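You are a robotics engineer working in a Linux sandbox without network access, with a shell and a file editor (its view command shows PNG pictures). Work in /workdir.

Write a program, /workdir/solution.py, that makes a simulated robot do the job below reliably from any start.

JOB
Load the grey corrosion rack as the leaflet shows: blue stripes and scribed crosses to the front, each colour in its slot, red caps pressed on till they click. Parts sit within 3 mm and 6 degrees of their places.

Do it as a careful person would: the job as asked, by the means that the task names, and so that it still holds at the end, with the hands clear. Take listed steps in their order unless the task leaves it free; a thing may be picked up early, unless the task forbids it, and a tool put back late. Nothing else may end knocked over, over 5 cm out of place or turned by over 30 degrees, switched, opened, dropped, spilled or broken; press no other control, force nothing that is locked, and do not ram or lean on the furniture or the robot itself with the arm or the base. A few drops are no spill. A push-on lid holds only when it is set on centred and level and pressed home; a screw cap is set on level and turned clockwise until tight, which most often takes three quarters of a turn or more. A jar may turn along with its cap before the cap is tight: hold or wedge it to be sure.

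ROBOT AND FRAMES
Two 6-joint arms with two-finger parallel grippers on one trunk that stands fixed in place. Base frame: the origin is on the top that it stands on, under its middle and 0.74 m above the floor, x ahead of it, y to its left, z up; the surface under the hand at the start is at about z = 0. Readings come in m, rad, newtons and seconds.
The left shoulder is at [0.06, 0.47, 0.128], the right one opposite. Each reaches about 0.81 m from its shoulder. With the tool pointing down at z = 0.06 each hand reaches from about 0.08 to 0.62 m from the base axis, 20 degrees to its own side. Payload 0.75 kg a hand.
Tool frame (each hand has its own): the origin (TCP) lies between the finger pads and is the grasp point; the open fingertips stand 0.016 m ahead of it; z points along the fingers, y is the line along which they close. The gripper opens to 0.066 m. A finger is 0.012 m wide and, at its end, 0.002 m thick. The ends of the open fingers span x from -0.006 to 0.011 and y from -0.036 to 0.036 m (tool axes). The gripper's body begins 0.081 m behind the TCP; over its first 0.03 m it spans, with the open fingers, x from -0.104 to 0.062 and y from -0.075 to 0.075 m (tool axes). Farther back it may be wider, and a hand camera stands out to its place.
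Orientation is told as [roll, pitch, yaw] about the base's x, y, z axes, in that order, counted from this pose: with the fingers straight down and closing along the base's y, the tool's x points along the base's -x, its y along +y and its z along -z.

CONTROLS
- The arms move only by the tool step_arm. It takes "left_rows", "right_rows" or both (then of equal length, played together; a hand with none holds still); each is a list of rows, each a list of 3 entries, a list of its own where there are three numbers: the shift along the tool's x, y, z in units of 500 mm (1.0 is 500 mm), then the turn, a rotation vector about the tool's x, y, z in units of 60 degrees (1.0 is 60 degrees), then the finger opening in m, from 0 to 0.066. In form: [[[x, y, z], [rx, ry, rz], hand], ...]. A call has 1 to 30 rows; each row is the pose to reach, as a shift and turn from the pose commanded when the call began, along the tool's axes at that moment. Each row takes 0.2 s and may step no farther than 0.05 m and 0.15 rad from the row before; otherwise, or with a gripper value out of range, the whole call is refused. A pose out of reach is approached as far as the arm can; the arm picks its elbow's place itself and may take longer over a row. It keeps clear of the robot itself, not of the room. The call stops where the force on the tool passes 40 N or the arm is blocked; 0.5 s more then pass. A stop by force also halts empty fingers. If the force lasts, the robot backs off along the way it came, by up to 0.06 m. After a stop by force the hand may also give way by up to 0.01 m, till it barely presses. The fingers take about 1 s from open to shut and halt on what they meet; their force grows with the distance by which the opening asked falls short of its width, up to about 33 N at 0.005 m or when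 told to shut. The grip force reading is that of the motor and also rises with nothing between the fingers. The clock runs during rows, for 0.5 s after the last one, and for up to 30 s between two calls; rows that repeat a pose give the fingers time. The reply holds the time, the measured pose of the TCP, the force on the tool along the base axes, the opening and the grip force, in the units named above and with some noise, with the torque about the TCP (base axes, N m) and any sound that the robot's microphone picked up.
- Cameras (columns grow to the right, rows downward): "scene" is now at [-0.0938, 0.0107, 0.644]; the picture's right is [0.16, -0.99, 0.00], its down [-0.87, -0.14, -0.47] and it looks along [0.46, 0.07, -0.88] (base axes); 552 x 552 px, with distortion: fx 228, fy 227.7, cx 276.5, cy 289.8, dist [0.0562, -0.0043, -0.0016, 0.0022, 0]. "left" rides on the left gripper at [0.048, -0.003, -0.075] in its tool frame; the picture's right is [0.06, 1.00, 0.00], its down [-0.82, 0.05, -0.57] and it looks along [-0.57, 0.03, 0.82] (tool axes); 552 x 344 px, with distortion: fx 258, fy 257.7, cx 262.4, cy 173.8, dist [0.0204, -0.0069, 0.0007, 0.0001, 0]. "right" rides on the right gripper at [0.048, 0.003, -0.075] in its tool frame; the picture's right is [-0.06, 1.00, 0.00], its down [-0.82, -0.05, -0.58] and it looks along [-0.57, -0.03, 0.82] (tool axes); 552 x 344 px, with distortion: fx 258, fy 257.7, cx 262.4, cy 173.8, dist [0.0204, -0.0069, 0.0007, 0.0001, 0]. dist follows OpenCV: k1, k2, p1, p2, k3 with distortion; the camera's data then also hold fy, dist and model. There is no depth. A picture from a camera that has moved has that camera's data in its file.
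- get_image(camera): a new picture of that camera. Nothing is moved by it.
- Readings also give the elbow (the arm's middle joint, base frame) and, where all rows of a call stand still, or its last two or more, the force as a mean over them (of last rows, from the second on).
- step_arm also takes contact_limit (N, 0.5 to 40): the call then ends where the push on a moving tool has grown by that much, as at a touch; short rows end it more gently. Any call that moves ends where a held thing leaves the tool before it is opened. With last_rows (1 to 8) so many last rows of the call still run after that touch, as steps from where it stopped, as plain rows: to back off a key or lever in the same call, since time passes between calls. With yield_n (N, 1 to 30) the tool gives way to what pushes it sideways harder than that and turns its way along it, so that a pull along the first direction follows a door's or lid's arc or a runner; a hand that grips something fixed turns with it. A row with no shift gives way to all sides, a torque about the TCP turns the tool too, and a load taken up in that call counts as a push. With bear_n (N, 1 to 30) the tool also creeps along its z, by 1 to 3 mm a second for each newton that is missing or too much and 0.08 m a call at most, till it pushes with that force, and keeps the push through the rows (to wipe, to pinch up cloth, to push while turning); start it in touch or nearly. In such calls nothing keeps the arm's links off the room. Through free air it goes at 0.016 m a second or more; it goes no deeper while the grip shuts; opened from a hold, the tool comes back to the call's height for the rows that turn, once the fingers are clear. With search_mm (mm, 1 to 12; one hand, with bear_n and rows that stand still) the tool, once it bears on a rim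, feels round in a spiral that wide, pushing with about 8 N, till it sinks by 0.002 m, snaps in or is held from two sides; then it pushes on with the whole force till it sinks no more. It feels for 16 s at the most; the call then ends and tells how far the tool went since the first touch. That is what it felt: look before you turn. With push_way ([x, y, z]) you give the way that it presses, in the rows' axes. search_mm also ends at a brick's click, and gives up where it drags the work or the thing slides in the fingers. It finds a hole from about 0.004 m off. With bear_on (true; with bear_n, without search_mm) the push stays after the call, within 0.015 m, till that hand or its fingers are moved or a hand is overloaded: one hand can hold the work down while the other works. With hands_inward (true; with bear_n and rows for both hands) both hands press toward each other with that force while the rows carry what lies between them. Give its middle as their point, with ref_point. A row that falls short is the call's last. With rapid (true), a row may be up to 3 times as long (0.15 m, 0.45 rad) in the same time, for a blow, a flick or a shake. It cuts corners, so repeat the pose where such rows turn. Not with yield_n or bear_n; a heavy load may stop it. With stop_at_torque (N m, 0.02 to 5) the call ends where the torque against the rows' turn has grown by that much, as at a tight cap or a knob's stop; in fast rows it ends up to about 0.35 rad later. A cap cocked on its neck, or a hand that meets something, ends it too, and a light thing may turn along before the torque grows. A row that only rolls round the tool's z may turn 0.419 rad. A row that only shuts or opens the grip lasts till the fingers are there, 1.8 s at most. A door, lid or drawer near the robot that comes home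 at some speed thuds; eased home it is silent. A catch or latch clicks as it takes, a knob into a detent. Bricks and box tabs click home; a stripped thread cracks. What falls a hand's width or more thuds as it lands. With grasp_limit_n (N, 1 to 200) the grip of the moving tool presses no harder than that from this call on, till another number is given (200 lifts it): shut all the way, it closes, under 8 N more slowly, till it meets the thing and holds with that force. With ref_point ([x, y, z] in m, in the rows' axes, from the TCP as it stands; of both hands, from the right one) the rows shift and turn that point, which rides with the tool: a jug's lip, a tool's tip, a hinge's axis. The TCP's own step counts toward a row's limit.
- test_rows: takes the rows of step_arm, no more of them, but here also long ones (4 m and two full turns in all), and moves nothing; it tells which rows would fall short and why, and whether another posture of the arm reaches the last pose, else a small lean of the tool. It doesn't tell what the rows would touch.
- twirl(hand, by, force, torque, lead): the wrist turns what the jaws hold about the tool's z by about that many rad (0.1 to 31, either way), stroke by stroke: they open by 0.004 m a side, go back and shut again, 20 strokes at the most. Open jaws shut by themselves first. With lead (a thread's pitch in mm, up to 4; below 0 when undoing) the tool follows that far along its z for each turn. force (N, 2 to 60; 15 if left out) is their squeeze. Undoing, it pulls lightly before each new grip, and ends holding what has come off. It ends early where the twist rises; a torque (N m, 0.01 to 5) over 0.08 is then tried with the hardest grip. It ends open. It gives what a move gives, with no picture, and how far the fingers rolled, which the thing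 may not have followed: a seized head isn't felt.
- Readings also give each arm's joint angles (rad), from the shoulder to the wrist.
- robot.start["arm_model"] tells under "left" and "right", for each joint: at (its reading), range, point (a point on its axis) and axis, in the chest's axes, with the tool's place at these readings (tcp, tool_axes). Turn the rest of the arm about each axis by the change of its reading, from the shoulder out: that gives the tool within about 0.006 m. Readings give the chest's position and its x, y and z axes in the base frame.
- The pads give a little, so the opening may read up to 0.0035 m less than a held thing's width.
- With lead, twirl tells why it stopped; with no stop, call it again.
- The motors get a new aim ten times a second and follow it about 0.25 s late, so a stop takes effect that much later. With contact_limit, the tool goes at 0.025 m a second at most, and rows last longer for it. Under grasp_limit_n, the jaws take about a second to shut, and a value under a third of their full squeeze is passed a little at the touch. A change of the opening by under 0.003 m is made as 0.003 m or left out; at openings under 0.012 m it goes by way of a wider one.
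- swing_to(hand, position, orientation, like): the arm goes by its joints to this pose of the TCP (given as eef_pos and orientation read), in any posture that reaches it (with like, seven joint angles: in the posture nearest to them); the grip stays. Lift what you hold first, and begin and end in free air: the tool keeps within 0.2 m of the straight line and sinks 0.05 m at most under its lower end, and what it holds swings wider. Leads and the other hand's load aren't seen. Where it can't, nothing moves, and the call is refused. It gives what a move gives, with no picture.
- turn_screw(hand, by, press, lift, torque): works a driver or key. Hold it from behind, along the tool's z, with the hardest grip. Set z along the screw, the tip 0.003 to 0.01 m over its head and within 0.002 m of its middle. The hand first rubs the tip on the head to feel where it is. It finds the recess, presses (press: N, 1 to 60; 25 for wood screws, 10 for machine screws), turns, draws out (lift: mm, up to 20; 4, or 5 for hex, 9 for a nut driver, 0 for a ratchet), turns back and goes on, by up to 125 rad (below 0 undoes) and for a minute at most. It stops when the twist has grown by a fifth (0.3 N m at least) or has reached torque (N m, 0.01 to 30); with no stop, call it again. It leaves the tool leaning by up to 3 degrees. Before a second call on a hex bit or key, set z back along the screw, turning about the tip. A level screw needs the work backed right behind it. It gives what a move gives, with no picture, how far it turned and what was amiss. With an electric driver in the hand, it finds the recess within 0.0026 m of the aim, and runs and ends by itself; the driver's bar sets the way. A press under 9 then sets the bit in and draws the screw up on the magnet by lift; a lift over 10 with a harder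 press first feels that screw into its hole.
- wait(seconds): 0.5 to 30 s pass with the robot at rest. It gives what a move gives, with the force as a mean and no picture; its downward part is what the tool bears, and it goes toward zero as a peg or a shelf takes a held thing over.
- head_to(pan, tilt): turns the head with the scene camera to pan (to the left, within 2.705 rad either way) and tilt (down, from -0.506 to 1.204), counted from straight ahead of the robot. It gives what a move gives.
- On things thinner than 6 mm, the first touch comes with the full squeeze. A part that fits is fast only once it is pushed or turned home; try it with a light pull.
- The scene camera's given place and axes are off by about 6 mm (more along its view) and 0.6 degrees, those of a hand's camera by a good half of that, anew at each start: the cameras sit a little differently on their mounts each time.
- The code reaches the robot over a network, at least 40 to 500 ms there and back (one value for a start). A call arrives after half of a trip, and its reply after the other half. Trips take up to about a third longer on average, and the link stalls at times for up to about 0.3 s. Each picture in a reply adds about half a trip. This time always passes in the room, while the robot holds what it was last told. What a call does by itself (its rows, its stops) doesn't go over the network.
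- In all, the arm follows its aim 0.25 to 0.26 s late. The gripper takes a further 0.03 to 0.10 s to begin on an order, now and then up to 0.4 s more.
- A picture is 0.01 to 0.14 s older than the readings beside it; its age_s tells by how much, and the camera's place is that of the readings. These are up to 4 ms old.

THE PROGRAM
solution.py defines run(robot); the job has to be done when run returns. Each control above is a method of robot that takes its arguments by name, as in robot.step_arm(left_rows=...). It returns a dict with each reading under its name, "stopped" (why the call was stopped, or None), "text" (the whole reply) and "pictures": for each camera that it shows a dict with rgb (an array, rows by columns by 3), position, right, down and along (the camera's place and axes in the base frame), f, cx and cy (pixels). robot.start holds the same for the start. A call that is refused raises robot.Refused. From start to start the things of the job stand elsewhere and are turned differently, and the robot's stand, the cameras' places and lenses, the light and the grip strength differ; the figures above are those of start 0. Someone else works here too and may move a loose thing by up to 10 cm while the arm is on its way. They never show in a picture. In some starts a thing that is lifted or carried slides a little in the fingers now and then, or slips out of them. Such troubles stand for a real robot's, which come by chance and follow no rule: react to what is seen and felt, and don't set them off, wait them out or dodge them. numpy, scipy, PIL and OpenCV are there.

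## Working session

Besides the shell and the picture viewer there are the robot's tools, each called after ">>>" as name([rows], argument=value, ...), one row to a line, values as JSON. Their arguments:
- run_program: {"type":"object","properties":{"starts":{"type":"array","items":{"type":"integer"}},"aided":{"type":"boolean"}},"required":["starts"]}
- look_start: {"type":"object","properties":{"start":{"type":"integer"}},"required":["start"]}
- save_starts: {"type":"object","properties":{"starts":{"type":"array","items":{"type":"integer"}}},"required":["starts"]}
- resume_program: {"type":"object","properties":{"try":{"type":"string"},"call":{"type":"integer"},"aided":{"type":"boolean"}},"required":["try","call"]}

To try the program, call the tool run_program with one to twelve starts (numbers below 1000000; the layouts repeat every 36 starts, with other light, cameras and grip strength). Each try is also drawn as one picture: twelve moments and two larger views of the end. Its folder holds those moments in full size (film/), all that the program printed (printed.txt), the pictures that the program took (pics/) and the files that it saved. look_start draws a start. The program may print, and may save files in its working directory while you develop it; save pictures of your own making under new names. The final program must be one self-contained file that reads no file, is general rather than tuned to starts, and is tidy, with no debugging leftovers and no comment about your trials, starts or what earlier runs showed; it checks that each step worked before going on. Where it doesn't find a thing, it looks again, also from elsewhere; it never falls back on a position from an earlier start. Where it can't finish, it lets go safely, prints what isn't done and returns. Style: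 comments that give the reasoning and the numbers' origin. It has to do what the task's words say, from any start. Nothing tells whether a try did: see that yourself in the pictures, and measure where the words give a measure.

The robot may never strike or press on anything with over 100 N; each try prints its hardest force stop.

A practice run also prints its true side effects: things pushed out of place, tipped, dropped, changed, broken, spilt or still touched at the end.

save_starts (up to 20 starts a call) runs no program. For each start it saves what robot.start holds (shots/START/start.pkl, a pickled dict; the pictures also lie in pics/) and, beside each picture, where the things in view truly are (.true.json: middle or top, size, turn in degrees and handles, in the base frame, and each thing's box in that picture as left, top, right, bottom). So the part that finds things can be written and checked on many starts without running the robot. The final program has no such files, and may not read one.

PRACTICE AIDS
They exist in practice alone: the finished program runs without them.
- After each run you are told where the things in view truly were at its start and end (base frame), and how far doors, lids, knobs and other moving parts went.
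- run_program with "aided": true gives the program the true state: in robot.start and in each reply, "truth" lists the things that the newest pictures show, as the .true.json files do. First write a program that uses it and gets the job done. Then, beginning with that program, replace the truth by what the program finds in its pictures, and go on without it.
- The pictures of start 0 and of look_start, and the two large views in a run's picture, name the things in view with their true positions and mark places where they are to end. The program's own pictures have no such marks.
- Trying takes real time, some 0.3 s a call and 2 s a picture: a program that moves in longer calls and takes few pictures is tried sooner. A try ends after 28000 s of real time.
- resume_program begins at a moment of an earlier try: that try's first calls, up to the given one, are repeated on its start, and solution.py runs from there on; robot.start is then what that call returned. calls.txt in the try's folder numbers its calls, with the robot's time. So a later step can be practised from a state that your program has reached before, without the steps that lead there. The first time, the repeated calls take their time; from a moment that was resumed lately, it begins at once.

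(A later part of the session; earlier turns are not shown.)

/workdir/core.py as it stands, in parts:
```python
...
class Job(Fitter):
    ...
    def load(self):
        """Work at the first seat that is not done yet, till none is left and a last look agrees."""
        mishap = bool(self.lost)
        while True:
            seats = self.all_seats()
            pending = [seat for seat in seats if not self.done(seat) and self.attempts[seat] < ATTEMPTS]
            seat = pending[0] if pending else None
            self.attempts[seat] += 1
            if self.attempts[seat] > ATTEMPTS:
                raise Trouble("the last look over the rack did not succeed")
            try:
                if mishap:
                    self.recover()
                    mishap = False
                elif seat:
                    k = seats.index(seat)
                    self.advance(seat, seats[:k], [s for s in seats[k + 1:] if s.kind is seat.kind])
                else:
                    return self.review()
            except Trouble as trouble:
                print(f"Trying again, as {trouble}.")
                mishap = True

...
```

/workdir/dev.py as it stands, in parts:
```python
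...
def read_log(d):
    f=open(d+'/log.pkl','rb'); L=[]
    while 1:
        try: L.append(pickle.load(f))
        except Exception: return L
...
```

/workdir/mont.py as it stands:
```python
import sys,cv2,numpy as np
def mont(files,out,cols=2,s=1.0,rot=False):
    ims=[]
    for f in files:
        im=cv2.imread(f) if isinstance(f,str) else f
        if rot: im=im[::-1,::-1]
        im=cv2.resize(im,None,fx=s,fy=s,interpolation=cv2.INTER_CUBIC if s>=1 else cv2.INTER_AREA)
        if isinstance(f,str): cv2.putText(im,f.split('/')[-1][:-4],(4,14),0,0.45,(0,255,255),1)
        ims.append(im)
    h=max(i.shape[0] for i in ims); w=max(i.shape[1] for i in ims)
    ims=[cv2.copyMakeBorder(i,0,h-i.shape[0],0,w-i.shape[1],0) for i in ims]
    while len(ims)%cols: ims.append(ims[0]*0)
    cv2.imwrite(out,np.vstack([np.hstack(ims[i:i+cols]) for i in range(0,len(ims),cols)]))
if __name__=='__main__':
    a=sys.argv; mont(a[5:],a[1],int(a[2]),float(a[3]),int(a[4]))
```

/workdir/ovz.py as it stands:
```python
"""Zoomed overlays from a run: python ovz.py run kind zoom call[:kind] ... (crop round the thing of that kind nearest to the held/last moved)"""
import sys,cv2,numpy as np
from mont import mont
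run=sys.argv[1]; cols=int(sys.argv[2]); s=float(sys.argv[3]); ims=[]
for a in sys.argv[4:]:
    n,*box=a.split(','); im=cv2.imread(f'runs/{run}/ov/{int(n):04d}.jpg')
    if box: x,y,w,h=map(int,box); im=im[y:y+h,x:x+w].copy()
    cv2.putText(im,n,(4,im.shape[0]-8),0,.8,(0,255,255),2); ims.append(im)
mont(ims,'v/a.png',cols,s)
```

View /workdir/v/a.png

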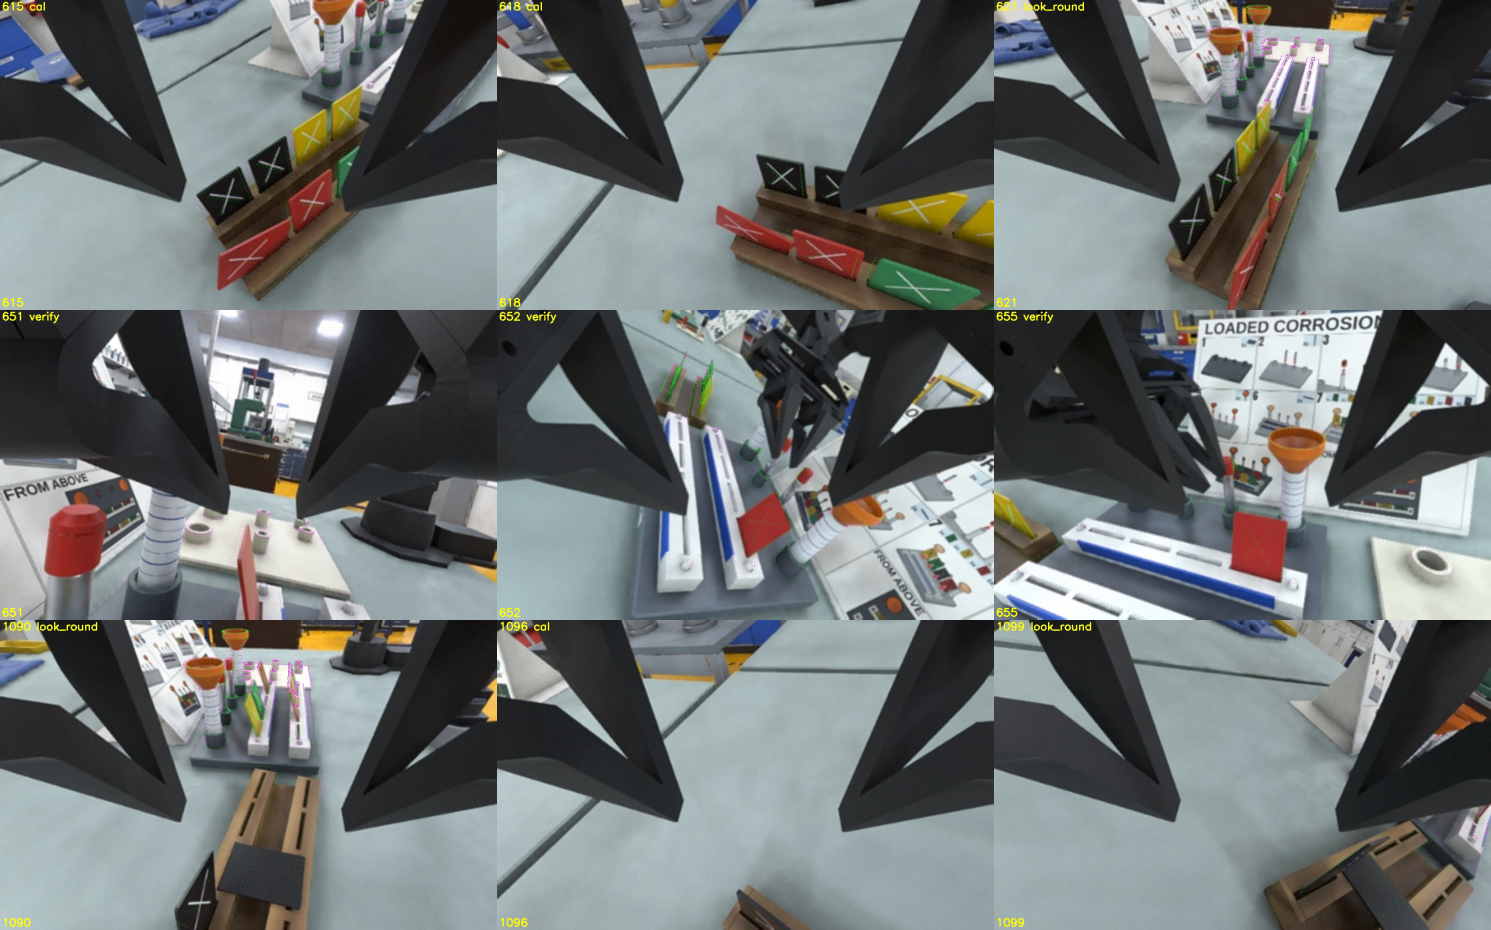

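```bash
cd /workdir && for s in 14 15; do echo == $s; grep "INJECT\|MOVE\|PRINT\|!!\|make_out" runs/025_start$s/trace.txt | sed -E 's/ +/ /g; s/ q [\[0].*//; s/ cost .* slant/ sl/; s/ cpu.*//; s/Trying again, as//; s/; the commanded.*//' | grep -v "TEST drop" | cut -c1-130 | head -75; done
```

```text
== 14
 76 136 MOVE right rod [ 263. -426. 10.] -> [433. -18. 23.] sl 15 cam low open 30 depth 26
 86 154 INJECT rod [ 262. -424. 136.] [-1. 2. 18.]
 103 181 make_out rod 0.90 [ 261.8 -425.9 57.2] [-0.0, 0.0, 1.0] seat
 103 181 MOVE right rod [ 263. -377. 10.] -> [433. -18. 23.] sl 15 cam low open 30 depth 26
 129 226 MOVE right rod [ 262. -426. 10.] -> [433. -87. 23.] sl 0 cam high open 30 depth 26
 157 268 MOVE right cap [ 262. -324. 10.] -> [434. -18. 104.] sl 15 cam low open 29 depth 12
 167 288 INJECT cap [ 267. -309. 78.] [ 5. 18. 36.]
 170 292 MOVE right cap [ 267. -309. 68.] -> [434. -18. 104.] sl 15 cam low open 29 depth 12
 220 372 PRINT  the cap does not go into its seat.
 221 373 MOVE right cap [433. -15. 130.] -> [434. -17. 104.] sl 15 cam low open 29 depth 12
 267 442 PRINT  the cap has slid in the fingers.
 268 446 MOVE right cap [450. -2. 121.] -> [360. -80. 23.] sl 10 cam high open 29 depth 0
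 292 487 PRINT  the cap is not where it was.
 305 514 make_out cap 0.00 [436.9 -19.5 111.8] [0.04, 0.02, 1.0] seat askew
 314 529 make_out cap 0.86 [ 266.5 -308.9 21.2] [0.0, -0.01, 1.0]
 314 529 MOVE right cap [ 266. -309. 11.] -> [434. -18. 103.] sl 15 cam high open 29 depth 12
 344 581 MOVE right cap [ 246. -253. 17.] -> [433. -88. 104.] sl 60 cam low open 29 depth 12
 383 644 !! step_arm None snap
 385 647 MOVE right tube [ 423. -398. 10.] -> [434. 59. 24.] sl 30 cam low open 42 depth 28
 415 693 MOVE right tube [ 423. -299. 10.] -> [ 433. -165. 23.] sl 0 cam high open 42 depth 28
 426 714 INJECT tube [ 423. -284. 152.] [-0. 16. 37.]
 442 739 make_out tube 0.57 [ 347.3 -237.2 11. ] [-1.0, -0.02, 0.02]
 442 739 PRINT  no hand can bring a tube to its seat.
 442 739 PRINT  no hand can bring a tube to its seat.
 442 739 PRINT  no hand can bring a tube to its seat.
 442 739 PRINT  no hand can bring a tube to its seat.
 442 739 MOVE left funnel [ 200. -175. -0.] -> [433. 59. 85.] sl 30 cam low open 66 depth 38
 454 777 INJECT funnel [ 200. -178. 76.] [ 0. -0. 15.]
 471 812 make_out funnel 0.88 [ 191.7 -170.1 15.9] [-0.84, 0.42, 0.35]
 471 812 MOVE right funnel [ 437. -540. 0.] -> [433. 59. 85.] sl 45 cam low open 66 depth 38
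 509 880 MOVE right bar [178. 44. 0.] -> [357. -52. 23.] sl 0 cam high open 49 depth 29
 519 901 INJECT bar [177. 42. 64.] [ 1. -1. 33.]
 535 932 make_out bar 0.57 [182.6 52.2 10.1] [0.1, -0.01, 0.99]
 538 942 MOVE right bar [180. 44. -1.] -> [357. -52. 23.] sl 0 cam high open 49 depth 29
 561 988 PRINT  the rack is not where it was.
 564 996 !! step_arm stopped in row 9 (right hand): the force on the tool passed its limit at 46 N (the readings are from after th
 564 996 PRINT  the right arm was stopped: stopped in row 9 (right hand): the force on the tool passed its limit at 46 N (the read
 567 999 PRINT  the right arm has no free way.
 570 1003 !! step_arm stopped in row 6 (right hand): the force on the tool passed its limit at 40 N (the readings are from after t
 570 1003 PRINT  the right arm was stopped: stopped in row 6 (right hand): the force on the tool passed its limit at 40 N (the rea
 573 1006 !! step_arm stopped in row 4 (right hand): the force on the tool passed its limit at 40 N (the readings are from after t
 573 1006 PRINT  the right arm was stopped: stopped in row 4 (right hand): the force on the tool passed its limit at 40 N (the rea
 576 1009 !! step_arm stopped in row 4 (right hand): the force on the tool passed its limit at 40 N (the readings are from after t
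 576 1009 PRINT  the right arm was stopped: stopped in row 4 (right hand): the force on the tool passed its limit at 40 N (the rea
 579 1012 PRINT  the right arm has no free way.
 581 1015 !! step_arm stopped in row 3 (right hand): the force on the tool passed its limit at 40 N (the readings are from after t
 581 1015 PRINT  the right arm was stopped: stopped in row 3 (right hand): the force on the tool passed its limit at 40 N (the rea
 584 1017 PRINT  the right arm has no free way.
 586 1019 !! step_arm stopped in row 3 (right hand): the force on the tool passed its limit at 40 N (the readings are from after t
 586 1019 PRINT  the right arm was stopped: stopped in row 3 (right hand): the force on the tool passed its limit at 40 N (the rea
 589 1023 !! step_arm stopped in row 5 (right hand): the force on the tool passed its limit at 40 N (the readings are from after t
 589 1023 PRINT  the right arm was stopped: stopped in row 5 (right hand): the force on the tool passed its limit at 40 N (the rea
 592 1026 !! step_arm stopped in row 5 (right hand): the force on the tool passed its limit at 40 N (the readings are from after t
 592 1026 PRINT  the right arm was stopped: stopped in row 5 (right hand): the force on the tool passed its limit at 40 N (the rea
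 595 1029 !! step_arm stopped in row 5 (right hand): the force on the tool passed its limit at 40 N (the readings are from after t
 595 1029 PRINT  the right arm was stopped: stopped in row 5 (right hand): the force on the tool passed its limit at 40 N (the rea
 596 1030 !! swing_to None thud
 613 1062 make_out bar 0.41 [ 237.3 -143.4 11.8] [-0.03, 0.0, 1.0]
 622 1079 make_out bar 0.21 [ 471.2 -235.6 11.1] [0.07, -0.04, 1.0]
 634 1105 make_out bar 0.38 [ 588. -254.1 10.7] [0.01, 0.02, 1.0]
 646 1131 make_out bar 0.47 [ 257.2 -170.5 14. ] [0.07, 0.03, 1.0]
 655 1149 make_out bar 0.37 [ 494.8 -254.5 10. ] [-0.01, 0.0, 1.0]
 673 1186 make_out bar 0.47 [ 240.2 -132.7 9.7] [-0.01, 0.01, 1.0]
 688 1221 make_out bar 0.32 [ 133.2 -184.3 12.9] [-0.09, -0.01, 1.0]
 697 1239 make_out bar 0.00 [9000.4 0. 11. ] [0.0, 0.0, 1.0] seat askew
 710 1264 make_out bar 0.00 [9000.4 0. 11. ] [0.0, 0.0, 1.0] seat askew
 725 1289 make_out bar 0.42 [ 494. -255.1 10.3] [-0.08, 0.05, 1.0]
 755 1329 make_out bar 0.00 [9000.4 0. 11. ] [0.0, 0.0, 1.0] seat askew
 764 1341 make_out bar 0.53 [765.2 155. 16.8] [-0.01, -0.0, 1.0]
 776 1360 make_out tube 0.85 [ 491.2 -270.3 13.6] [0.57, 0.82, -0.0]
 785 1376 make_out funnel 0.00 [ 120.5 -226.4 18.2] [0.48, -0.79, 0.39]
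 795 1391 make_out funnel 0.62 [ 460. -102.8 36.3] [-0.0, -0.0, -1.0]
 795 1391 PRINT  the rack is not where it was.
 802 1410 MOVE left bar [560. 274. 0.] -> [ 160. -120. 23.] sl 20 cam low open 49 depth 0
 836 1463 MOVE right bar [ 167. -126. 23.] -> [ 188. -174. 23.] sl 0 cam high open 49 depth 29
== 15
 76 168 MOVE right rod [ 269. -334. 10.] -> [385. 82. 23.] sl 30 cam low open 30 depth 26
 86 191 INJECT rod [ 269. -336. 157.] [ 1. -1. 41.]
 103 227 make_out rod 0.80 [ 266.9 -334.7 57.1] [0.0, 0.0, 1.0] seat
 103 227 MOVE right rod [ 264. -287. 10.] -> [385. 82. 23.] sl 30 cam low open 30 depth 26
 129 282 MOVE right rod [ 267. -335. 10.] -> [385. 12. 23.] sl 15 cam low open 30 depth 26
 156 337 MOVE right cap [ 251. -186. 10.] -> [385. 82. 104.] sl 30 cam low open 29 depth 12
 165 358 INJECT cap [ 252. -186. 57.] [ 2. -1. 17.]
 182 396 make_out cap 0.85 [ 251.4 -186.5 21.4] [0.0, -0.0, 1.0]
 182 396 MOVE right cap [ 251. -186. 11.] -> [385. 82. 104.] sl 30 cam high open 29 depth 12
 224 491 !! step_arm None snap
 226 494 MOVE right cap [ 238. -241. 17.] -> [386. 13. 104.] sl 60 cam low open 29 depth 12
 266 577 !! step_arm None snap
 268 580 MOVE right tube [ 414. -193. 10.] -> [384. 159. 23.] sl 45 cam low open 42 depth 28
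 279 606 INJECT tube [ 414. -192. 133.] [ 0. 1. 28.]
 296 643 make_out tube 0.89 [ 412.8 -193.8 59.9] [0.0, 0.0, 1.0] seat
 296 643 MOVE right tube [ 422. -290. 10.] -> [384. 159. 23.] sl 45 cam low open 42 depth 28
 323 704 MOVE right tube [ 413. -194. 10.] -> [386. -65. 23.] sl 0 cam high open 42 depth 28
 349 758 MOVE right funnel [ 306. -399. 0.] -> [385. 159. 85.] sl 60 cam low open 66 depth 38
 376 818 MOVE right funnel [ 150. -252. 0.] -> [387. -66. 85.] sl 0 cam high open 66 depth 38
 388 849 INJECT funnel [ 157. -247. 106.] [ 8. 3. 47.]
 405 889 make_out funnel 0.65 [ 158.1 -245.1 35.9] [-0.01, -0.02, 1.0]
 405 889 MOVE right funnel [ 158. -244. -0.] -> [387. -66. 85.] sl 0 cam high open 66 depth 38
 439 964 MOVE left bar [376. 398. 0.] -> [309. 46. 23.] sl 0 cam high open 49 depth 29
 449 988 INJECT bar [373. 388. 70.] [ -3. -10. 38.]
 466 1025 make_out bar 0.83 [374.5 379.5 12.2] [-0.06, 0.01, 1.0]
 469 1035 MOVE left bar [439. 374. 0.] -> [309. 46. 23.] sl 0 cam high open 49 depth 29
 495 1092 MOVE left bar [374. 388. 1.] -> [244. 46. 23.] sl 10 cam low open 49 depth 29
 533 1171 MOVE left red panel [221. 395. 13.] -> [307. -44. 29.] sl 10 cam low open 28 depth 5
 543 1196 INJECT red panel [224. 386. 98.] [ 3. -9. 4.]
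 560 1231 make_out red panel 0.91 [220.9 397.6 60.9] [-0.05, 0.36, 0.93] seat askew
 560 1231 MOVE left red panel [210. 454. 14.] -> [240. 75. 30.] sl 20 cam low open 28 depth 15
 585 1300 PRINT  the left arm cannot reach that far.
 585 1300 MOVE left red panel [240. 75. 29.] -> [240. 15. 29.] sl 0 cam high open 28 depth 15
 616 1368 MOVE left red panel [240. 16. 30.] -> [307. -44. 29.] sl 30 cam low open 28 depth 7
 643 1421 MOVE left black panel [284. 407. 14.] -> [306. 17. 30.] sl 0 cam high open 28 depth 9
 652 1442 INJECT black panel [280. 410. 118.] [-1. -3. 23.]
 669 1481 make_out black panel 0.82 [325.2 417.3 18.9] [-0.87, -0.2, 0.44]
 669 1481 MOVE left black panel [271. 471. 14.] -> [306. 17. 30.] sl 0 cam high open 28 depth 9
 679 1510 INJECT black panel [270. 470. 96.] [-1. 4. 1.]
 696 1547 make_out black panel 0.70 [275.6 454.6 50.9] [0.21, -0.89, 0.41]
 696 1547 MOVE left black panel [268. 488. 36.] -> [306. 17. 30.] sl 40 cam low open 28 depth 9
 723 1608 MOVE left green panel [243. 279. 14.] -> [305. 77. 30.] sl 0 cam high open 28 depth 9
 735 1631 PRINT  the green panel has slid in the fingers.
 736 1635 MOVE left green panel [316. 85. 70.] -> [306. 76. 30.] sl 1 cam high open 28 depth 9
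 754 1664 MOVE left yellow panel [291. 350. 14.] -> [305. 137. 29.] sl 30 cam high open 28 depth 7
 766 1692 PRINT  the yellow panel has slid in the fingers.
 767 1696 MOVE left yellow panel [312. 146. 70.] -> [305. 136. 29.] sl 30 cam high open 28 depth 7
 785 1729 MOVE left green panel [226. 341. 15.] -> [241. -44. 30.] sl 20 cam low open 28 depth 15
 815 1789 MOVE left yellow panel [298. 296. 14.] -> [241. 17. 30.] sl 0 cam high open 28 depth 15
 842 1840 MOVE left red panel [216. 398. 27.] -> [240. 76. 30.] sl 20 cam low open 28 depth 15
 852 1868 PRINT  the fingers closed to 0 mm on the red panel.
 869 1906 make_out red panel 0.80 [206.4 460.7 47.7] [0.16, -0.93, 0.33]
 878 1928 make_out black panel 0.33 [338.7 418.7 1.9] [-0.98, -0.21, 0.02]
 887 1954 make_out black panel 0.44 [730.8 521.3 37.6] [-0.39, -0.01, 0.92]
 896 1978 make_out black panel 0.46 [307.6 -55.7 26.5] [-0.0, -1.0, 0.01]
 908 2016 make_out black panel 0.27 [355.2 136.5 43.2] [0.69, -0.06, -0.72]
 917 2043 make_out black panel 0.38 [306.5 146.4 23.6] [-0.0, 1.0, 0.01]
 926 2072 make_out black panel 0.32 [287.5 59.1 25.2] [0.58, 0.81, -0.02]
 938 2109 make_out black panel 0.42 [306.7 99.8 23.8] [-0.0, 1.0, -0.08]
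 947 2138 make_out black panel 0.10 [352.4 88.9 26. ] [1.0, 0.08, -0.04]
 962 2184 make_out black panel 0.28 [329.9 54.4 23.7] [-0.58, -0.82, 0.02]
 978 2232 make_out black panel 0.46 [307.5 33.7 24.8] [0.01, -1.0, 0.03]
 988 2258 make_out black panel 0.54 [718.7 246.9 46.2] [-0.17, -0.96, 0.23]
 988 2258 MOVE left red panel [200. 496. 35.] -> [240. 76. 30.] sl 10 cam high open 28 depth 15
 994 2281 PRINT  the red panel lies otherwise than it seemed.
 994 2281 MOVE left red panel [201. 482. 35.] -> [240. 76. 30.] sl 20 cam high open 28 depth 9
 999 2291 PRINT  the red panel lies otherwise than it seemed.
 999 2291 MOVE left red panel [198. 492. 35.] -> [240. 76. 30.] sl 0 cam high open 28 depth 15
1003 2298 PRINT  the red panel lies otherwise than it seemed.
1003 2298 MOVE left red panel [201. 477. 35.] -> [267. 475. 15.] sl 30 cam low open 28 depth 17
1008 2315 PRINT  the red panel lies otherwise than it seemed.
1008 2315 PRINT  no hand can bring a panel to its seat.
1008 2315 PRINT  no hand can bring a panel to its seat.
1008 2315 PRINT  no hand can bring a panel to its seat.
1008 2315 PRINT  no hand can bring a panel to its seat.
```

```bash
cd /workdir && cat tr.sh; sed -n 60,180p src/p2*.py; ./tr.sh 025_start14 163 172 'fit' 200
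```

```text
#!/bin/bash
# tr.sh run from to [grep -v pattern]
awk -v a=$2 -v b=$3 '$1+0>=a && $1+0<=b && $1 ~ /^[0-9]+$/' runs/$1/trace.txt | grep -v "${4:-XXXX}" | sed -E 's/ +/ /g; s/ cpu [0-9.]+//; s/\[ /[/g' | cut -c1-${5:-170}
    def solve(self, T, near):
        found = [q for q in self.solutions(T, 0.02) if np.abs(q - near).max() < 1.0]
        if not found:
            raise Trouble(f"the {self.hand} arm cannot reach that far")
        return min(found, key=lambda q: np.abs(q - near).sum())

    def lag(self, q):
        """Where the joints rest relative to their aim, and the friction band round that."""
        torque = gravity_torque(self.hand, q)
        extra = (gravity_torque(self.hand, q, self.load) - torque) / STIFFNESS
        return self.trim + [SAG * torque + extra, BAND + BAND_PER_TORQUE * np.abs(torque)]

    def command(self, control, aim, **arguments):
        try:
            reply = control(**arguments)
        except self.robot.Refused as refusal:
            raise Trouble(f"a move of the {self.hand} arm was refused: {refusal}") from None
        self.read(reply)
        self.aim, self.anchored = aim, not reply["stopped"]
        if reply["stopped"]:
            self.aim = self.q - self.lag(self.q)[0]
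            raise Trouble(f"the {self.hand} arm was stopped: {reply['stopped']}")

    def send(self, aims, opening=None, **options):
        """Take the motors through the given aims. A row may go 0.05 m and 0.15 rad."""
        def rows_between(a, b):
            if not exceeds(difference(forward(self.hand, a), forward(self.hand, b)), 48, 8.3):
                return [b]
            return rows_between(a, (a + b) / 2) + rows_between((a + b) / 2, b)

        aims = [q for pair in zip([self.aim] + aims, aims) for q in rows_between(*pair)]
        self.opening = self.opening if opening is None else opening
        for k in range(0, len(aims), 30):
            start, part = forward(self.hand, self.aim), aims[k:k + 30]
            steps = [difference(start, forward(self.hand, q)) for q in part]
            rows = [[list(x[:3] / 0.5), list(x[3:] / (60 * DEG)), float(self.opening)] for x in steps]
            self.command(self.robot.step_arm, part[-1], **{self.hand + "_rows": rows}, **options)

    def follow(self, path, rest=True, learn=False):
        """Lead each joint along the path by its friction band. To rest, the aims then go back to
        the middle of the bands, where the joints do not creep on. What a move through free air
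        misses by can serve to trim sag and bands."""
        before, lead, aims = self.q, np.zeros(6), []
        for q in path:
            sag, band = self.lag(q)
            lead, before = np.clip(lead + (q - before) / 0.0015, -1, 1), q
            aims.append(q - sag + band * lead)
        self.send(aims + [aims[-1], aims[-1], path[-1] - sag] * rest)
        if learn:
            miss = np.clip(self.q - path[-1], -0.006, 0.006)
            self.trim = np.clip(self.trim + 0.2 * miss * [np.abs(lead), -lead], [-1.5 * BAND, -0.5 * BAND], 1.5 * BAND)

    def line(self, T, step=0.012, point=(0, 0, 0), **options):
        """Straight to T, in steps of at most `step` a row that shorten towards the end.
        Shoulder and elbow jump rather than turn by less than 3 or 4 mrad; so they then stay as
        they are, and the wrist brings `point` (tool axes) over its place instead."""
        x = difference(self.T, T)
        rows = int(max(np.linalg.norm(x[:3]) / step, np.linalg.norm(x[3:]) / 0.08) * 1.4) + 1
        path = [self.q]
        for s in np.arange(1, rows + 1) / rows:
            path.append(self.solve(nudged(self.T, x * (1 - (1 - s) ** 1.4)), path[-1]))
        path = np.array(path[1:])
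        still = np.abs(path - self.q).max(0) < (0, 0.003, 0.004, 0, 0, 0)
        if still.any():
            J = jacobian(self.hand, self.q)
            J[:3] += np.cross(J[3:].T, self.T[:3, :3] @ point).T
            J /= np.array([0.3 * MM, 0.3 * MM, 2 * MM, 0.01, 0.01, 0.01])[:, None]
            left_out = (path - self.q)[:, still]
            path[:, ~still] += np.linalg.lstsq(J[:, ~still], J[:, still] @ left_out.T, rcond=0.01)[0].T
            path[:, still] -= left_out
        self.follow(path, **options)

    def settle(self, T, points, tolerance, slack):
        """Go to T, and again till these points (tool axes) are over their places. A height that
        is within the slack is kept, so that the coarse shoulder need not move once more.
        Returns False if the hand has come down on something; in free air it ends 5 mm high at most."""
        rise = 0.0
        for attempt in range(5):
            self.line(shifted(T, UP * rise), point=np.mean(points, 0), learn=True)
            miss = apply(self.T, points) - apply(T, points)
            if miss[:, 2].mean() > 8 * MM:
                return False
            level = abs(miss[:, 2].mean()) < slack
            if level and np.hypot(*miss.T[:2]).max() < tolerance * (1 + attempt / 4):
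                break
            rise = miss[:, 2].mean() * level
        return True

    def glide(self, corners):
        """Through free air, straight in joint space from each of the postures to the next."""
        path = [self.q]
        for a, b in zip([self.q] + corners, corners):
            poses = [forward(self.hand, q) for q in np.linspace(a, b, 6)]
            steps = np.array([difference(*pair) for pair in zip(poses, poses[1:])]).reshape(-1, 2, 3)
            # The lead over friction takes up some of the way that a row may go.
            rows = int(5 * (np.linalg.norm(steps, axis=2) / (0.038, 0.125)).max()) + 1
            shares = (np.arange(rows + 1) + 0.5) / rows if rows > 2 else np.arange(1, rows + 1) / rows
            path += [a + (b - a) * share for share in shares.clip(0, 1)]
        self.follow(path[1:], rest=False)
        if np.linalg.norm(self.T[:3, 3] - self.true_pose(path[-1])[:3, 3]) > 0.008:
            self.anchor(self.solve(self.true_pose(path[-1]), self.q))

    def anchor(self, q):
        """Rows count from the pose last commanded, which is unknown at the start and after a stop.
        A swing to a posture close by makes it known."""
        aim = q - self.lag(q)[0]
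        T = forward(self.hand, aim)
        self.command(self.robot.swing_to, aim, hand=self.hand, position=list(T[:3, 3]),
                     orientation=list(Rotation.from_matrix(T[:3, :3] @ FINGERS_DOWN).as_euler("xyz")),
                     like=list(np.insert(aim * JOINT_SIGN[self.hand], 2, 0.0)))

    def fingers(self, opening, **options):
        self.send([self.aim] * 2, opening, **options)

    def grips(self, width):
        """The pads give, so the opening reads about 1 mm less than the width of what they hold."""
        return abs(self.gap + 0.7 * MM - width) < 2.5 * MM and self.gap > 0.5 * MM

    def relax(self):
        """Aim at where the arm is, so that it neither presses nor springs when it lets go."""
        self.send([self.q - self.lag(self.q)[0]])
 163 281 line [-0. 0.5 0.1] 4mrad gap 30.4 ~
 164 283 line [0.1 0.3 -0.8] 4mrad gap 30.4 
 165 285 fingers 0 -> 14.3
 166 286 line [-0.2 0.3 -0.4] 5mrad gap 14.3 ~
 167 288 line [0.1 -0.3 0.5] 3mrad gap 14.3 ~
 167 288 INJECT cap [267. -309. 78.] [5. 18. 36.]
 168 289 fingers 22 -> 22.3
 169 291 fingers 0 -> 0.6
 169 291 PRINT Trying again, as TEST drop of the cap.
 169 291 RECOVER
 170 292 fingers 0 -> 0.6
 170 292 choose 
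 170 292 MOVE right cap [267. -309. 68.] -> [434. -18. 104.] cost 4.1 (g0.0 pick 0.0 put 0.1) slant 15 cam low open 29 depth 12 q 0 [0.9 0.7 0.9 -0. 1.3 0.1]
```

```bash
cd /workdir && ./tr.sh 025_start14 535 566 'zzz' 170; python - <<'E'
from dev import *
L=read_log('runs/025_start14')
for n in range(165,176): 
    k,a,r=L[n]
    if k!='get_image': print(n,k,{x:y for x,y in a.items() if 'rows' not in x and x not in('like','position','orientation')},a.get('right_rows',[[0,0,None]])[-1][2],r.get('right_opening'),r.get('right_grip_force'))
E
```

```text
 535 932 recognise bar 0.86 [167. 86.4 -0. ] [0. -0. 1.]
 535 932 recognise bar 1.29 [183. 43.8 0.2] [-0. 0. 1.]
 535 932 recognise bar 1.39 [184.5 50.9 0. ] [0. 0. 1.]
 535 932 make_out bar 0.57 [182.6 52.2 10.1] [0.1, -0.01, 0.99]
 538 942 fit bar 1v 0.67 [-0.9 -3.3 0. -0. -0. 0. ]
 538 942 inspect bar -> True
 538 942 look_round bar -> True
 538 942 track_down bar -> True
 538 942 relocate -> None
 538 942 choose 
 538 942 MOVE right bar [180. 44. -1.] -> [357. -52. 23.] cost 3.1 (g0.8 pick 0.9 put 1.5) slant 0 cam high open 49 depth 29 q [1.3 0.7 1.2 0.1 1.3 2.9] [1. 0.6 1.2 -0. 1
 540 948 fingers 49 -> 48.4
 543 956 fit bar 1v 0.93 [-0.2 -0.8 -0.1 -0. 0. -0.1]
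 543 956 fit bar 1v 0.93 [-0.1 -0.1 -0.3 -0.1 0. 0. ]
 543 956 look_again bar -> True
 544 957 line [-0.6 -0.4 -1.5] 3mrad gap 48.4 ~
 545 959 line [-1.9 0.1 0.5] 2mrad gap 48.4 
 546 961 line [-0.5 1. 0.3] 6mrad gap 48.4 
 547 962 fingers 0 -> 32.5
 548 964 line [-0.5 0.4 -1. ] 1mrad gap 32.5 ~
 553 975 fit rack 2v 0.68 [-0.4 -0. -0.2 -0. 0. -0.2]
 553 975 fit rack 1v 0.65 [-0.4 -0. 0.3 -0. -0.1 -0. ]
 553 975 fit rack 1v 0.74 [0. 0. -0. 0. 0. -0.]
 553 975 fit bar 2v 0.80 [-0.5 -1.1 1. 0.1 -0.2 0.2]
 553 975 fit bar 2v 0.80 [-0.5 -1.1 1. 0.1 -0.2 0.2]
 553 975 fit bar 2v 0.80 [-4.5 -1.1 3. 0.1 -0.2 0.2]
 553 975 fit bar 2v 0.62 [-0.8 -0.9 2.4 -0.1 -1.2 -0.3]
 553 975 fit bar 2v 0.79 [-0.3 -1.1 -3.8 0.1 2.2 0.2]
 553 975 fit bar 2v 0.62 [-0.2 -0.9 -3.5 0. 1.9 -0.3]
 553 975 fit bar 2v 0.32 [0.8 -0.2 0.3 -0.1 -0.2 0.7]
 553 975 measure_held -> False
 554 978 line [-0.3 -1.5 -1.2] 6mrad gap 32.5 
 555 979 line [-0.3 0.4 1.1] 2mrad gap 32.5 
 556 982 line [-0.2 1. 0.1] 3mrad gap 31.9 
 557 984 line [1.6 0.5 9.8] 12mrad gap 31.6 
 558 987 line [-5.8 -3.2 -18.2] 46mrad gap 31.6 
 561 988 fit rack 2v 0.18 [-0.1 -0.4 0. 0. -0. -0.3]
 561 988 fit rack 2v 0.41 [0.4 0.4 -0. -0. 0. 0. ]
 561 988 measure_held -> the rack is not where it was
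 561 988 PRINT Trying again, as the rack is not where it was.
 561 988 RECOVER
 562 990 fingers 0 -> 31.6
 564 996 !! step_arm stopped in row 9 (right hand): the force on the tool passed its limit at 46 N (the readings are from after the stop); the commanded pose is now the m
 564 996 relocate -> the right arm was stopped: stopped in row 9 (right hand): the force on the tool passed its limit at 46 N (the readings are from after the stop); the 
 564 996 PRINT Trying again, as the right arm was stopped: stopped in row 9 (right hand): the force on the tool passed its limit at 46 N (the readings are from after the 
 564 996 RECOVER
 566 998 fingers 0 -> 31.6
165 step_arm {'grasp_limit_n': 16} 0.0 0.0143 15.7
166 step_arm {} 0.0 0.0143 15.8
167 step_arm {} 0.0 0.0143 15.4
168 step_arm {} 0.0223 0.0223 0.1
169 step_arm {} 0.0 0.0006 0.0
170 step_arm {} 0.0 0.0006 0.2
171 step_arm {} 0.0 0.0006 0.1
172 wait {'seconds': 0.5} None 0.0006 0.2
175 step_arm {} 0.0 0.0006 0.0
```

```bash
cd /workdir && python - <<'E'
from dev import *
import collections
for d in sorted(glob.glob('runs/02[45]_start*')):
    L=read_log(d); out=collections.defaultdict(list); lim={}
    for n,(k,a,r) in enumerate(L):
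        if k=='step_arm' and isinstance(r,dict):
            for h in('left','right'):
                rows=a.get(h+'_rows')
                if rows and 'grasp_limit_n' in a: lim[h]=a['grasp_limit_n']
                if rows and rows[-1][2]==0 and len(rows)==2 and np.abs(np.r_[rows[0][0],rows[0][1]]).max()<1e-6:
                    g=r[h+'_opening']*1e3
                    if g<4 or 28<g<35: out[h[0]].append(f"{g:.1f}/{r[h+'_grip_force']:.0f}"+(f"({lim.get(h)})" if g<1 else ''))
    print(d[5:],*[h+': '+' '.join(v) for h,v in out.items()])
E
python ovz.py 025_start14 3 0.5 535 543 552 553 560 561
```

```text
024_start11 r: 0.0/24(200) 0.0/26(200) 0.0/24(200) 31.6/33 1.0/33 1.0/33 l: 31.6/33 31.6/33 1.0/33 1.0/33 1.0/33 1.0/33 1.0/33 1.0/33
024_start12 r: 0.0/19(200) 0.0/19(200) 31.5/26 1.0/26 1.0/26 1.0/26 l: 31.5/26 31.5/26 1.0/26 1.0/26 1.0/26 1.0/26 1.0/26 1.0/26
024_start13 r: 0.0/23(200) 0.0/24(200) 31.6/33 0.8/33(33) 0.8/33(33) 0.8/33(33) 0.8/33(33) l: 31.6/33 31.6/33 0.8/34(33) 0.8/34(33) 0.8/33(33) 0.8/33(33) 0.8/33(33)
024_start35 r: 0.0/24(200) 0.0/23(200) 31.6/33 1.1/33 1.0/32 1.0/33 1.0/33 l: 31.6/32 0.0/26(200) 31.6/33 1.0/33 1.0/33 1.0/33 0.0/26(33) 1.0/33 1.0/33 1.0/33 1.0/33
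024_start5 l: 0.0/24(200) 0.0/23(200) 31.5/33 31.5/33 0.9/33(33) 0.9/33(33) 0.9/33(33) 0.9/34(33) 0.9/33(33) 0.9/33(33) 0.9/33(33) 0.9/33(33) 0.9/33(33)
024_start7 r: 0.0/23(200) 0.0/22(200) 31.5/30 31.5/30 1.0/30 1.0/30 1.0/30 l: 31.5/30 31.5/30 1.0/30 1.0/30 1.0/30 1.0/30 1.0/30 1.0/30 1.0/30
024_start8 l: 0.0/25(200) 0.0/24(200) 31.6/33 31.6/33 1.1/33 1.1/33 1.1/33 1.1/33 1.1/33 1.1/33 1.1/33 1.1/33
024_start9 r: 0.0/24(200) 31.6/33 1.1/33 l: 31.6/34 31.6/32 1.1/32 1.1/33 1.1/33 1.1/33 1.1/33 1.1/33 1.1/33 1.1/33
025_start14 r: 0.0/13(25) 0.0/13(25) 0.6/0(16) 0.6/0(16) 0.6/0(16) 0.6/0(16) 0.0/23(200) 0.0/0(20) 0.0/0(20) 31.6/33 0.0/26(33) 0.0/26(33) 32.5/33 31.6/33 31.6/33 31.6/33 31.6/32 31.6/33 31.6/33 31.6/33 31.6/33 31.6/33 31.9/33 31.9/33 31.9/33 0.0/24(33) 31.6/33 31.6/33 31.6/34 31.6/34 31.6/33 31.6/33 l: 0.0/26(12) 0.0/26(12) 31.6/33
025_start15 r: 0.0/2(25) 0.0/2(25) 0.0/16(16) 0.0/17(16) 0.0/11(20) 0.0/11(20) 0.0/22(12) 0.0/22(12) l: 0.0/22(200) 0.0/23(200) 31.6/29 0.0/23(33) 0.0/22(33) 31.6/30 32.0/29 1.0/29 0.0/23(33) 0.0/23(33) 1.0/30 1.0/29 1.0/29 1.0/29 0.0/23(33) 0.0/22(33) 1.0/29 0.0/23(33) 0.0/23(33) 1.4/29 1.0/29 1.0/29 1.0/29 1.0/29 1.0/29 1.0/29 0.0/23(33)
025_start16 r: 0.0/3(25) 0.0/4(25) 0.0/26(16) 0.0/26(16) 0.0/24(200) 0.0/26(20) 0.0/25(20) 0.0/5(12) 0.0/5(12) l: 31.6/33 0.0/26(33) 0.0/26(33) 31.6/33 32.3/33 1.0/33 0.0/26(33) 0.0/26(33) 1.0/34 1.0/33 0.0/26(33) 0.0/26(33) 1.0/33 1.0/33 0.0/26(33) 0.0/26(33) 1.0/33 1.0/33 1.0/33 1.0/33 1.0/33 1.0/33
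025_start17 r: 0.0/13(25) 0.0/13(25) 0.0/25(16) 0.0/26(16) 0.0/24(200) 0.0/24(200) 0.0/25(20) 0.0/25(20) 31.6/33 0.8/33(33) 0.8/33(33) 0.0/25(33) 0.0/25(33) 0.8/33(33) 0.8/33(33) 0.8/33(33) l: 31.6/33 0.0/26(33) 0.0/26(33) 31.6/33 31.6/33 31.6/33 31.6/33 31.6/33 31.6/33 0.8/32(33) 0.0/26(33) 0.0/25(33) 0.8/33(33) 0.0/25(33) 0.0/26(33) 0.8/33(33) 0.8/33(33) 0.8/33(33) 0.8/33(33) 0.8/33(33) 0.8/33(33) 0.8/33(33)
025_start18 r: 0.0/13(25) 0.0/13(25) 0.0/22(16) 0.0/22(16) 0.0/23(200) 0.2/0(20) 0.2/0(20) 0.0/19(12) 0.0/19(12) l: 0.0/24(200) 31.6/31 0.0/24(33) 0.0/25(33) 31.6/31 0.0/24(33) 31.6/31 31.6/31 1.0/31 0.0/24(33) 0.0/24(33) 1.0/31 1.0/31 0.0/24(33) 0.0/24(33) 1.0/31 0.0/24(33) 0.0/24(33) 1.0/31 1.0/31 1.0/31 1.0/31 1.2/31
025_start19 r: 0.0/12(25) 0.0/12(25) 0.0/24(200) 0.0/26(20) 0.0/26(20) 1.1/33 l: 0.0/0(12) 0.0/0(12) 31.4/32 0.0/26(33) 0.0/26(33) 31.4/33 31.8/34 1.1/33 0.0/26(33) 0.0/26(33) 1.1/34 0.0/26(33) 0.0/26(33) 1.1/33 1.1/33 1.1/33 0.0/26(33) 0.0/26(33) 1.1/33 1.1/34 1.1/33 1.1/33 1.1/33 1.1/33
025_start20 r: 0.0/12(25) 0.0/12(25) 0.0/26(16) 0.0/26(16) 0.0/23(200) 0.3/0(20) 0.3/0(20) 0.0/18(12) 0.0/18(12) 31.4/33 0.0/26(33) 0.0/25(33) 1.0/33 1.0/33 0.0/26(33) 0.0/26(33) 1.0/33 l: 31.7/33 31.7/33 31.4/34 31.7/33 31.7/33 31.7/34 1.0/33 0.0/26(33) 0.0/26(33) 1.0/33 1.0/33 0.0/26(33) 0.0/26(33) 1.0/33
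025_start21 r: 0.0/12(25) 0.0/11(25) 0.0/24(16) 0.0/24(16) 0.0/22(200) 0.0/0(20) 0.0/0(20) 0.0/0(12) 0.0/0(12) 31.7/32 1.0/32 0.0/25(33) 0.0/25(33) 1.0/32 l: 31.7/33 31.7/33 0.0/25(33) 0.0/25(33) 1.0/32 1.0/32 0.0/25(33) 0.0/25(33) 1.0/32 1.0/32 0.0/25(33) 0.0/25(33) 1.0/32
```

View /workdir/v/a.png

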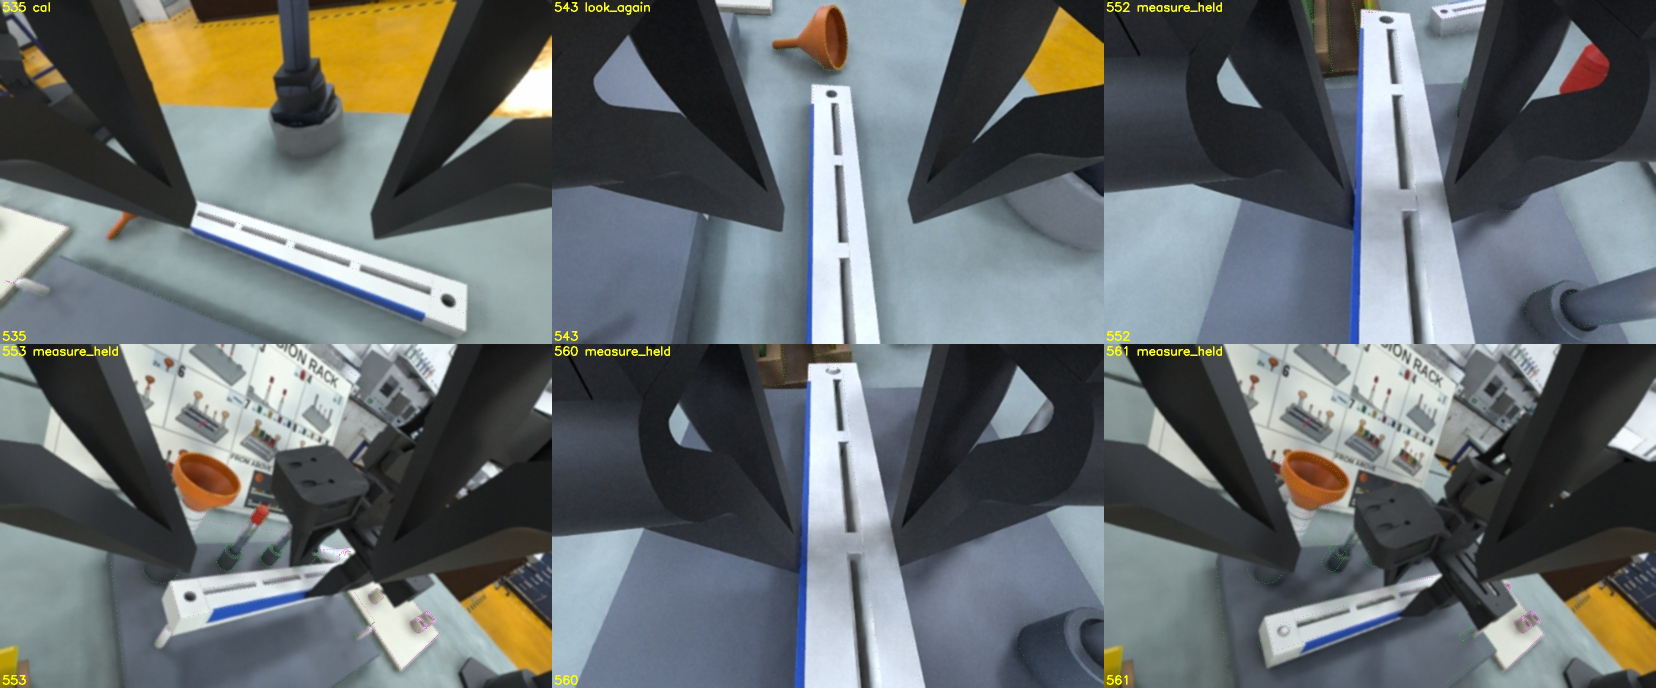

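```bash
cd /workdir && ./tr.sh 025_start15 723 737 'zzz' 120 | awk '!/fit green/ || c++<14'; ./tr.sh 025_start17 0 9999 'zzz' 120 | grep -B1 -A1 "PRINT" | grep -v "TEST\|RECOVER\|fingers\|^--" | head -40
```

```text
 723 1608 fit rack 2v 0.88 [0.1 0.1 0. -0. -0. 0. ]
 723 1608 fit rack 1v 0.85 [-0.1 -0.2 0.3 0. -0.1 0.1]
 723 1608 fit rack 1v 0.91 [-0.1 0.3 -0.1 0. 0. -0. ]
 723 1608 fit black panel 2v 0.70 [0.2 -0.3 -0.9 -0.5 0.1 0.3]
 723 1608 fit black panel 2v 0.58 [-0.2 -1. 0.6 2.2 0.8 0.5]
 723 1608 sits black panel 0.70 askew False
 723 1608 verify black panel -> None
 723 1608 choose 
 723 1608 MOVE left green panel [243. 279. 14.] -> [305. 77. 30.] cost 0.7 (g0.0 pick 0.0 put 0.7) slant 0 cam high open
 724 1612 fingers 28 -> 27.9
 727 1616 fit stand 1v 0.49 [-0.6 -0.2 0.1 -0. 0.1 0.3]
 727 1616 fit green panel 1v 0.55 [-0.3 -0.1 0.1 0. 0.4 0. ]
 727 1616 look_again green panel -> True
 728 1619 line [-0.8 -0.7 0.7] 5mrad gap 27.9 ~
 729 1621 line [-0.2 -0.8 0.4] 6mrad gap 27.9 
 730 1623 fingers 0 -> 1.0
 731 1626 line [-0.3 1.1 -0.3] 7mrad gap 1.0 ~
 735 1631 fit rack 2v 0.83 [0.3 -0.1 -0.2 -0.1 -0.1 0.1]
 735 1631 fit rack 1v 0.68 [0.2 0.2 0.2 -0.1 -0.1 0. ]
 735 1631 fit rack 1v 0.90 [0. 0.2 -0.2 0. 0. 0. ]
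 735 1631 fit green panel 2v 0.50 [-0.3 0. 0.3 0.3 -0.4 -1.1]
 735 1631 fit green panel 2v 0.75 [1.1 0.3 0.6 -0.1 -0.6 -0.1]
 735 1631 fit green panel 2v 0.75 [-0.6 0.3 0. -0. -3.1 -0.1]
 735 1631 fit green panel 2v 0.49 [2.3 0.1 0.8 1. 0.7 -0.3]
 735 1631 fit green panel 2v 0.64 [-0.7 0.2 -0.7 -0.2 2.2 -0.1]
 735 1631 fit green panel 2v 0.68 [0.7 0.3 -1.6 -0.1 -4. -0. ]
 735 1631 fit green panel 2v 0.53 [1.1 0.2 -2.3 1. -5.6 0.3]
 735 1631 measure_held -> True
 735 1631 PRINT Trying again, as the green panel has slid in the fingers.
 735 1631 RECOVER
 736 1635 fingers 0 -> 1.0
 736 1635 choose 
 736 1635 MOVE left green panel [316. 85. 70.] -> [306. 76. 30.] cost 4.7 (g0.0 pick 0.0 put 0.7) slant 1 cam high open 
 546 933 measure_held -> True
 572 972 measure_held -> True
 587 994 measure_held -> True
 599 1011 measure_held -> True
 744 1286 look_again black panel -> True
 744 1286 PRINT Trying again, as the black panel lies otherwise than it seemed.
 748 1296 look_again black panel -> True
 748 1296 PRINT Trying again, as the black panel lies otherwise than it seemed.
 781 1353 look_again green panel -> True
 781 1353 PRINT Trying again, as the green panel lies otherwise than it seemed.
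 901 1568 measure_held -> True
1075 1850 review -> None
1077 1861 PRINT The rack is loaded.
1077 1861 done real 2245 {'swing_to': [3.0, 2.0, 3.0], 'step_arm': [646.0, 1591.0, 1665.0], 'head_to': [1.0, 1.0, 1.0], 
```

```bash
cd /workdir && ./tr.sh 025_start17 530 615 'fit rack\|recognise\|RECOVER\|choose' 110 | awk '/fit bar/{n=$1; s[n]=s[n]" "$6; next} {if(n!=""){print n,"fits",s[n]; n=""} print}' | head -70
```

```text
531 fits  0.62 0.62 0.32 0.25 0.62 0.34 0.32
 531 909 measure_held -> False
 532 912 line [0.1 -0.3 0.7] 3mrad gap 31.6 
 533 915 line [0.5 -2.6 6.4] 17mrad gap 31.6 
 534 917 line [-0.4 1.1 -2.1] 4mrad gap 31.6 
537 fits  0.61 0.61 0.32 0.25 0.61 0.41 0.36
 537 918 measure_held -> False
 538 921 line [0.4 2. 0.8] 3mrad gap 31.6 
 539 922 line [-1.1 1. -3.2] 4mrad gap 31.6 
 540 924 line [-0.2 -0.1 0.6] 3mrad gap 31.6 
 541 926 line [0.1 -2.1 4. ] 11mrad gap 31.6 
 542 929 line [0.3 -4.6 11.9] 25mrad gap 31.6 
 543 932 line [-0.1 -0.1 -0.2] 2mrad gap 31.6 
546 fits  0.30 0.66 0.67 0.25 0.66 0.42 0.26
 546 933 measure_held -> True
 546 933 PRINT Trying again, as the bar has slid in the fingers.
 547 936 fingers 0 -> 31.6
 547 936 MOVE left bar [291. -128. 64.] -> [290. -107. 23.] cost 4.2 (g0.0 pick 0.0 put 0.2) slant 21 cam low 
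551 fits  0.71 0.74 0.73 0.71 0.73 0.74 0.39
 551 938 measure_held -> False
 552 942 line [-0.5 0.8 -2.4] 7mrad gap 31.6 
 553 943 line [0.3 0.7 -0.9] 4mrad gap 31.6 
 554 945 line [0.4 1.4 -3.1] 8mrad gap 31.6 
 555 946 line [-0.8 1.6 -2. ] 10mrad gap 31.6 
 556 948 line [-0.2 0.4 -0.1] 3mrad gap 31.6 
 557 950 line [0.7 -2.3 6.2] 16mrad gap 31.6 
 558 952 line [0.9 -0.1 -1.6] 7mrad gap 31.6 
561 fits  0.67 0.70 0.71 0.64 0.73 0.42 0.44
 561 953 measure_held -> True
 562 956 line [1.1 1.1 -0.4] 4mrad gap 31.6 
 563 958 line [-1.9 -0.2 2.1] 5mrad gap 31.6 
 564 959 line [1.3 0.7 0.4] 3mrad gap 31.6 
 565 961 line [-1.1 -0.4 0.2] 2mrad gap 31.6 
 566 962 line [-1. -0.6 0.2] 2mrad gap 31.6 
 567 965 line [0.1 -2.5 4. ] 13mrad gap 31.6 
 568 968 line [0.4 -5. 11.7] 28mrad gap 31.6 
 569 970 line [0.2 -1.1 -2. ] 3mrad gap 31.6 
572 fits  0.32 0.76 0.69 0.70 0.60 0.34 0.31
 572 972 measure_held -> True
 572 972 PRINT Trying again, as the bar has slid in the fingers.
 573 974 fingers 0 -> 31.6
 573 974 MOVE left bar [291. -125. 64.] -> [291. -107. 23.] cost 0.2 (g0.0 pick 0.0 put 0.2) slant 15 cam low 
577 fits  0.77 0.78 0.77 0.73 0.81 0.77 0.52
 577 977 measure_held -> False
 578 980 line [0. -1.8 1. ] 3mrad gap 31.6 
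 579 981 line [1.1 -0.3 -1.3] 4mrad gap 31.6 
 580 983 line [-0.6 -0.9 0.4] 7mrad gap 31.6 
 581 984 line [-0.3 0.1 -0.7] 4mrad gap 31.6 
 582 987 line [1. -1.7 3. ] 9mrad gap 31.6 
 583 990 line [1.9 -3.9 11.4] 25mrad gap 31.6 
 584 992 line [1.2 -0.9 -1.4] 5mrad gap 31.6 
587 fits  0.30 0.81 0.77 0.33 0.58 0.31 0.31
 587 994 measure_held -> True
 587 994 PRINT Trying again, as the bar has slid in the fingers.
 588 996 fingers 0 -> 31.6
 588 996 MOVE left bar [293. -126. 66.] -> [291. -107. 23.] cost 0.1 (g0.0 pick 0.0 put 0.1) slant 10 cam low 
592 fits  0.84 0.86 0.84 0.30 0.86 0.86 0.51
 592 999 measure_held -> False
 593 1002 line [-0.1 0.5 0.1] 5mrad gap 31.6 
 594 1004 line [0.7 -3.2 4.4] 17mrad gap 31.6 
 595 1007 line [1.4 -4.1 11.3] 27mrad gap 31.6 
 596 1010 line [0.5 0.7 0.1] 7mrad gap 31.6 
599 fits  0.31 0.89 0.82 0.27 0.56 0.54 0.34
 599 1011 measure_held -> True
 599 1011 PRINT Trying again, as the bar has slid in the fingers.
 600 1014 fingers 0 -> 31.6
 600 1014 MOVE left bar [293. -123. 68.] -> [290. -107. 23.] cost 0.1 (g0.0 pick 0.0 put 0.1) slant 5 cam low 
604 fits  0.91 0.91 0.91 0.39 0.57
 604 1016 measure_held -> False
 605 1019 line [0.9 0.8 -3.5] 5mrad gap 31.6 
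```

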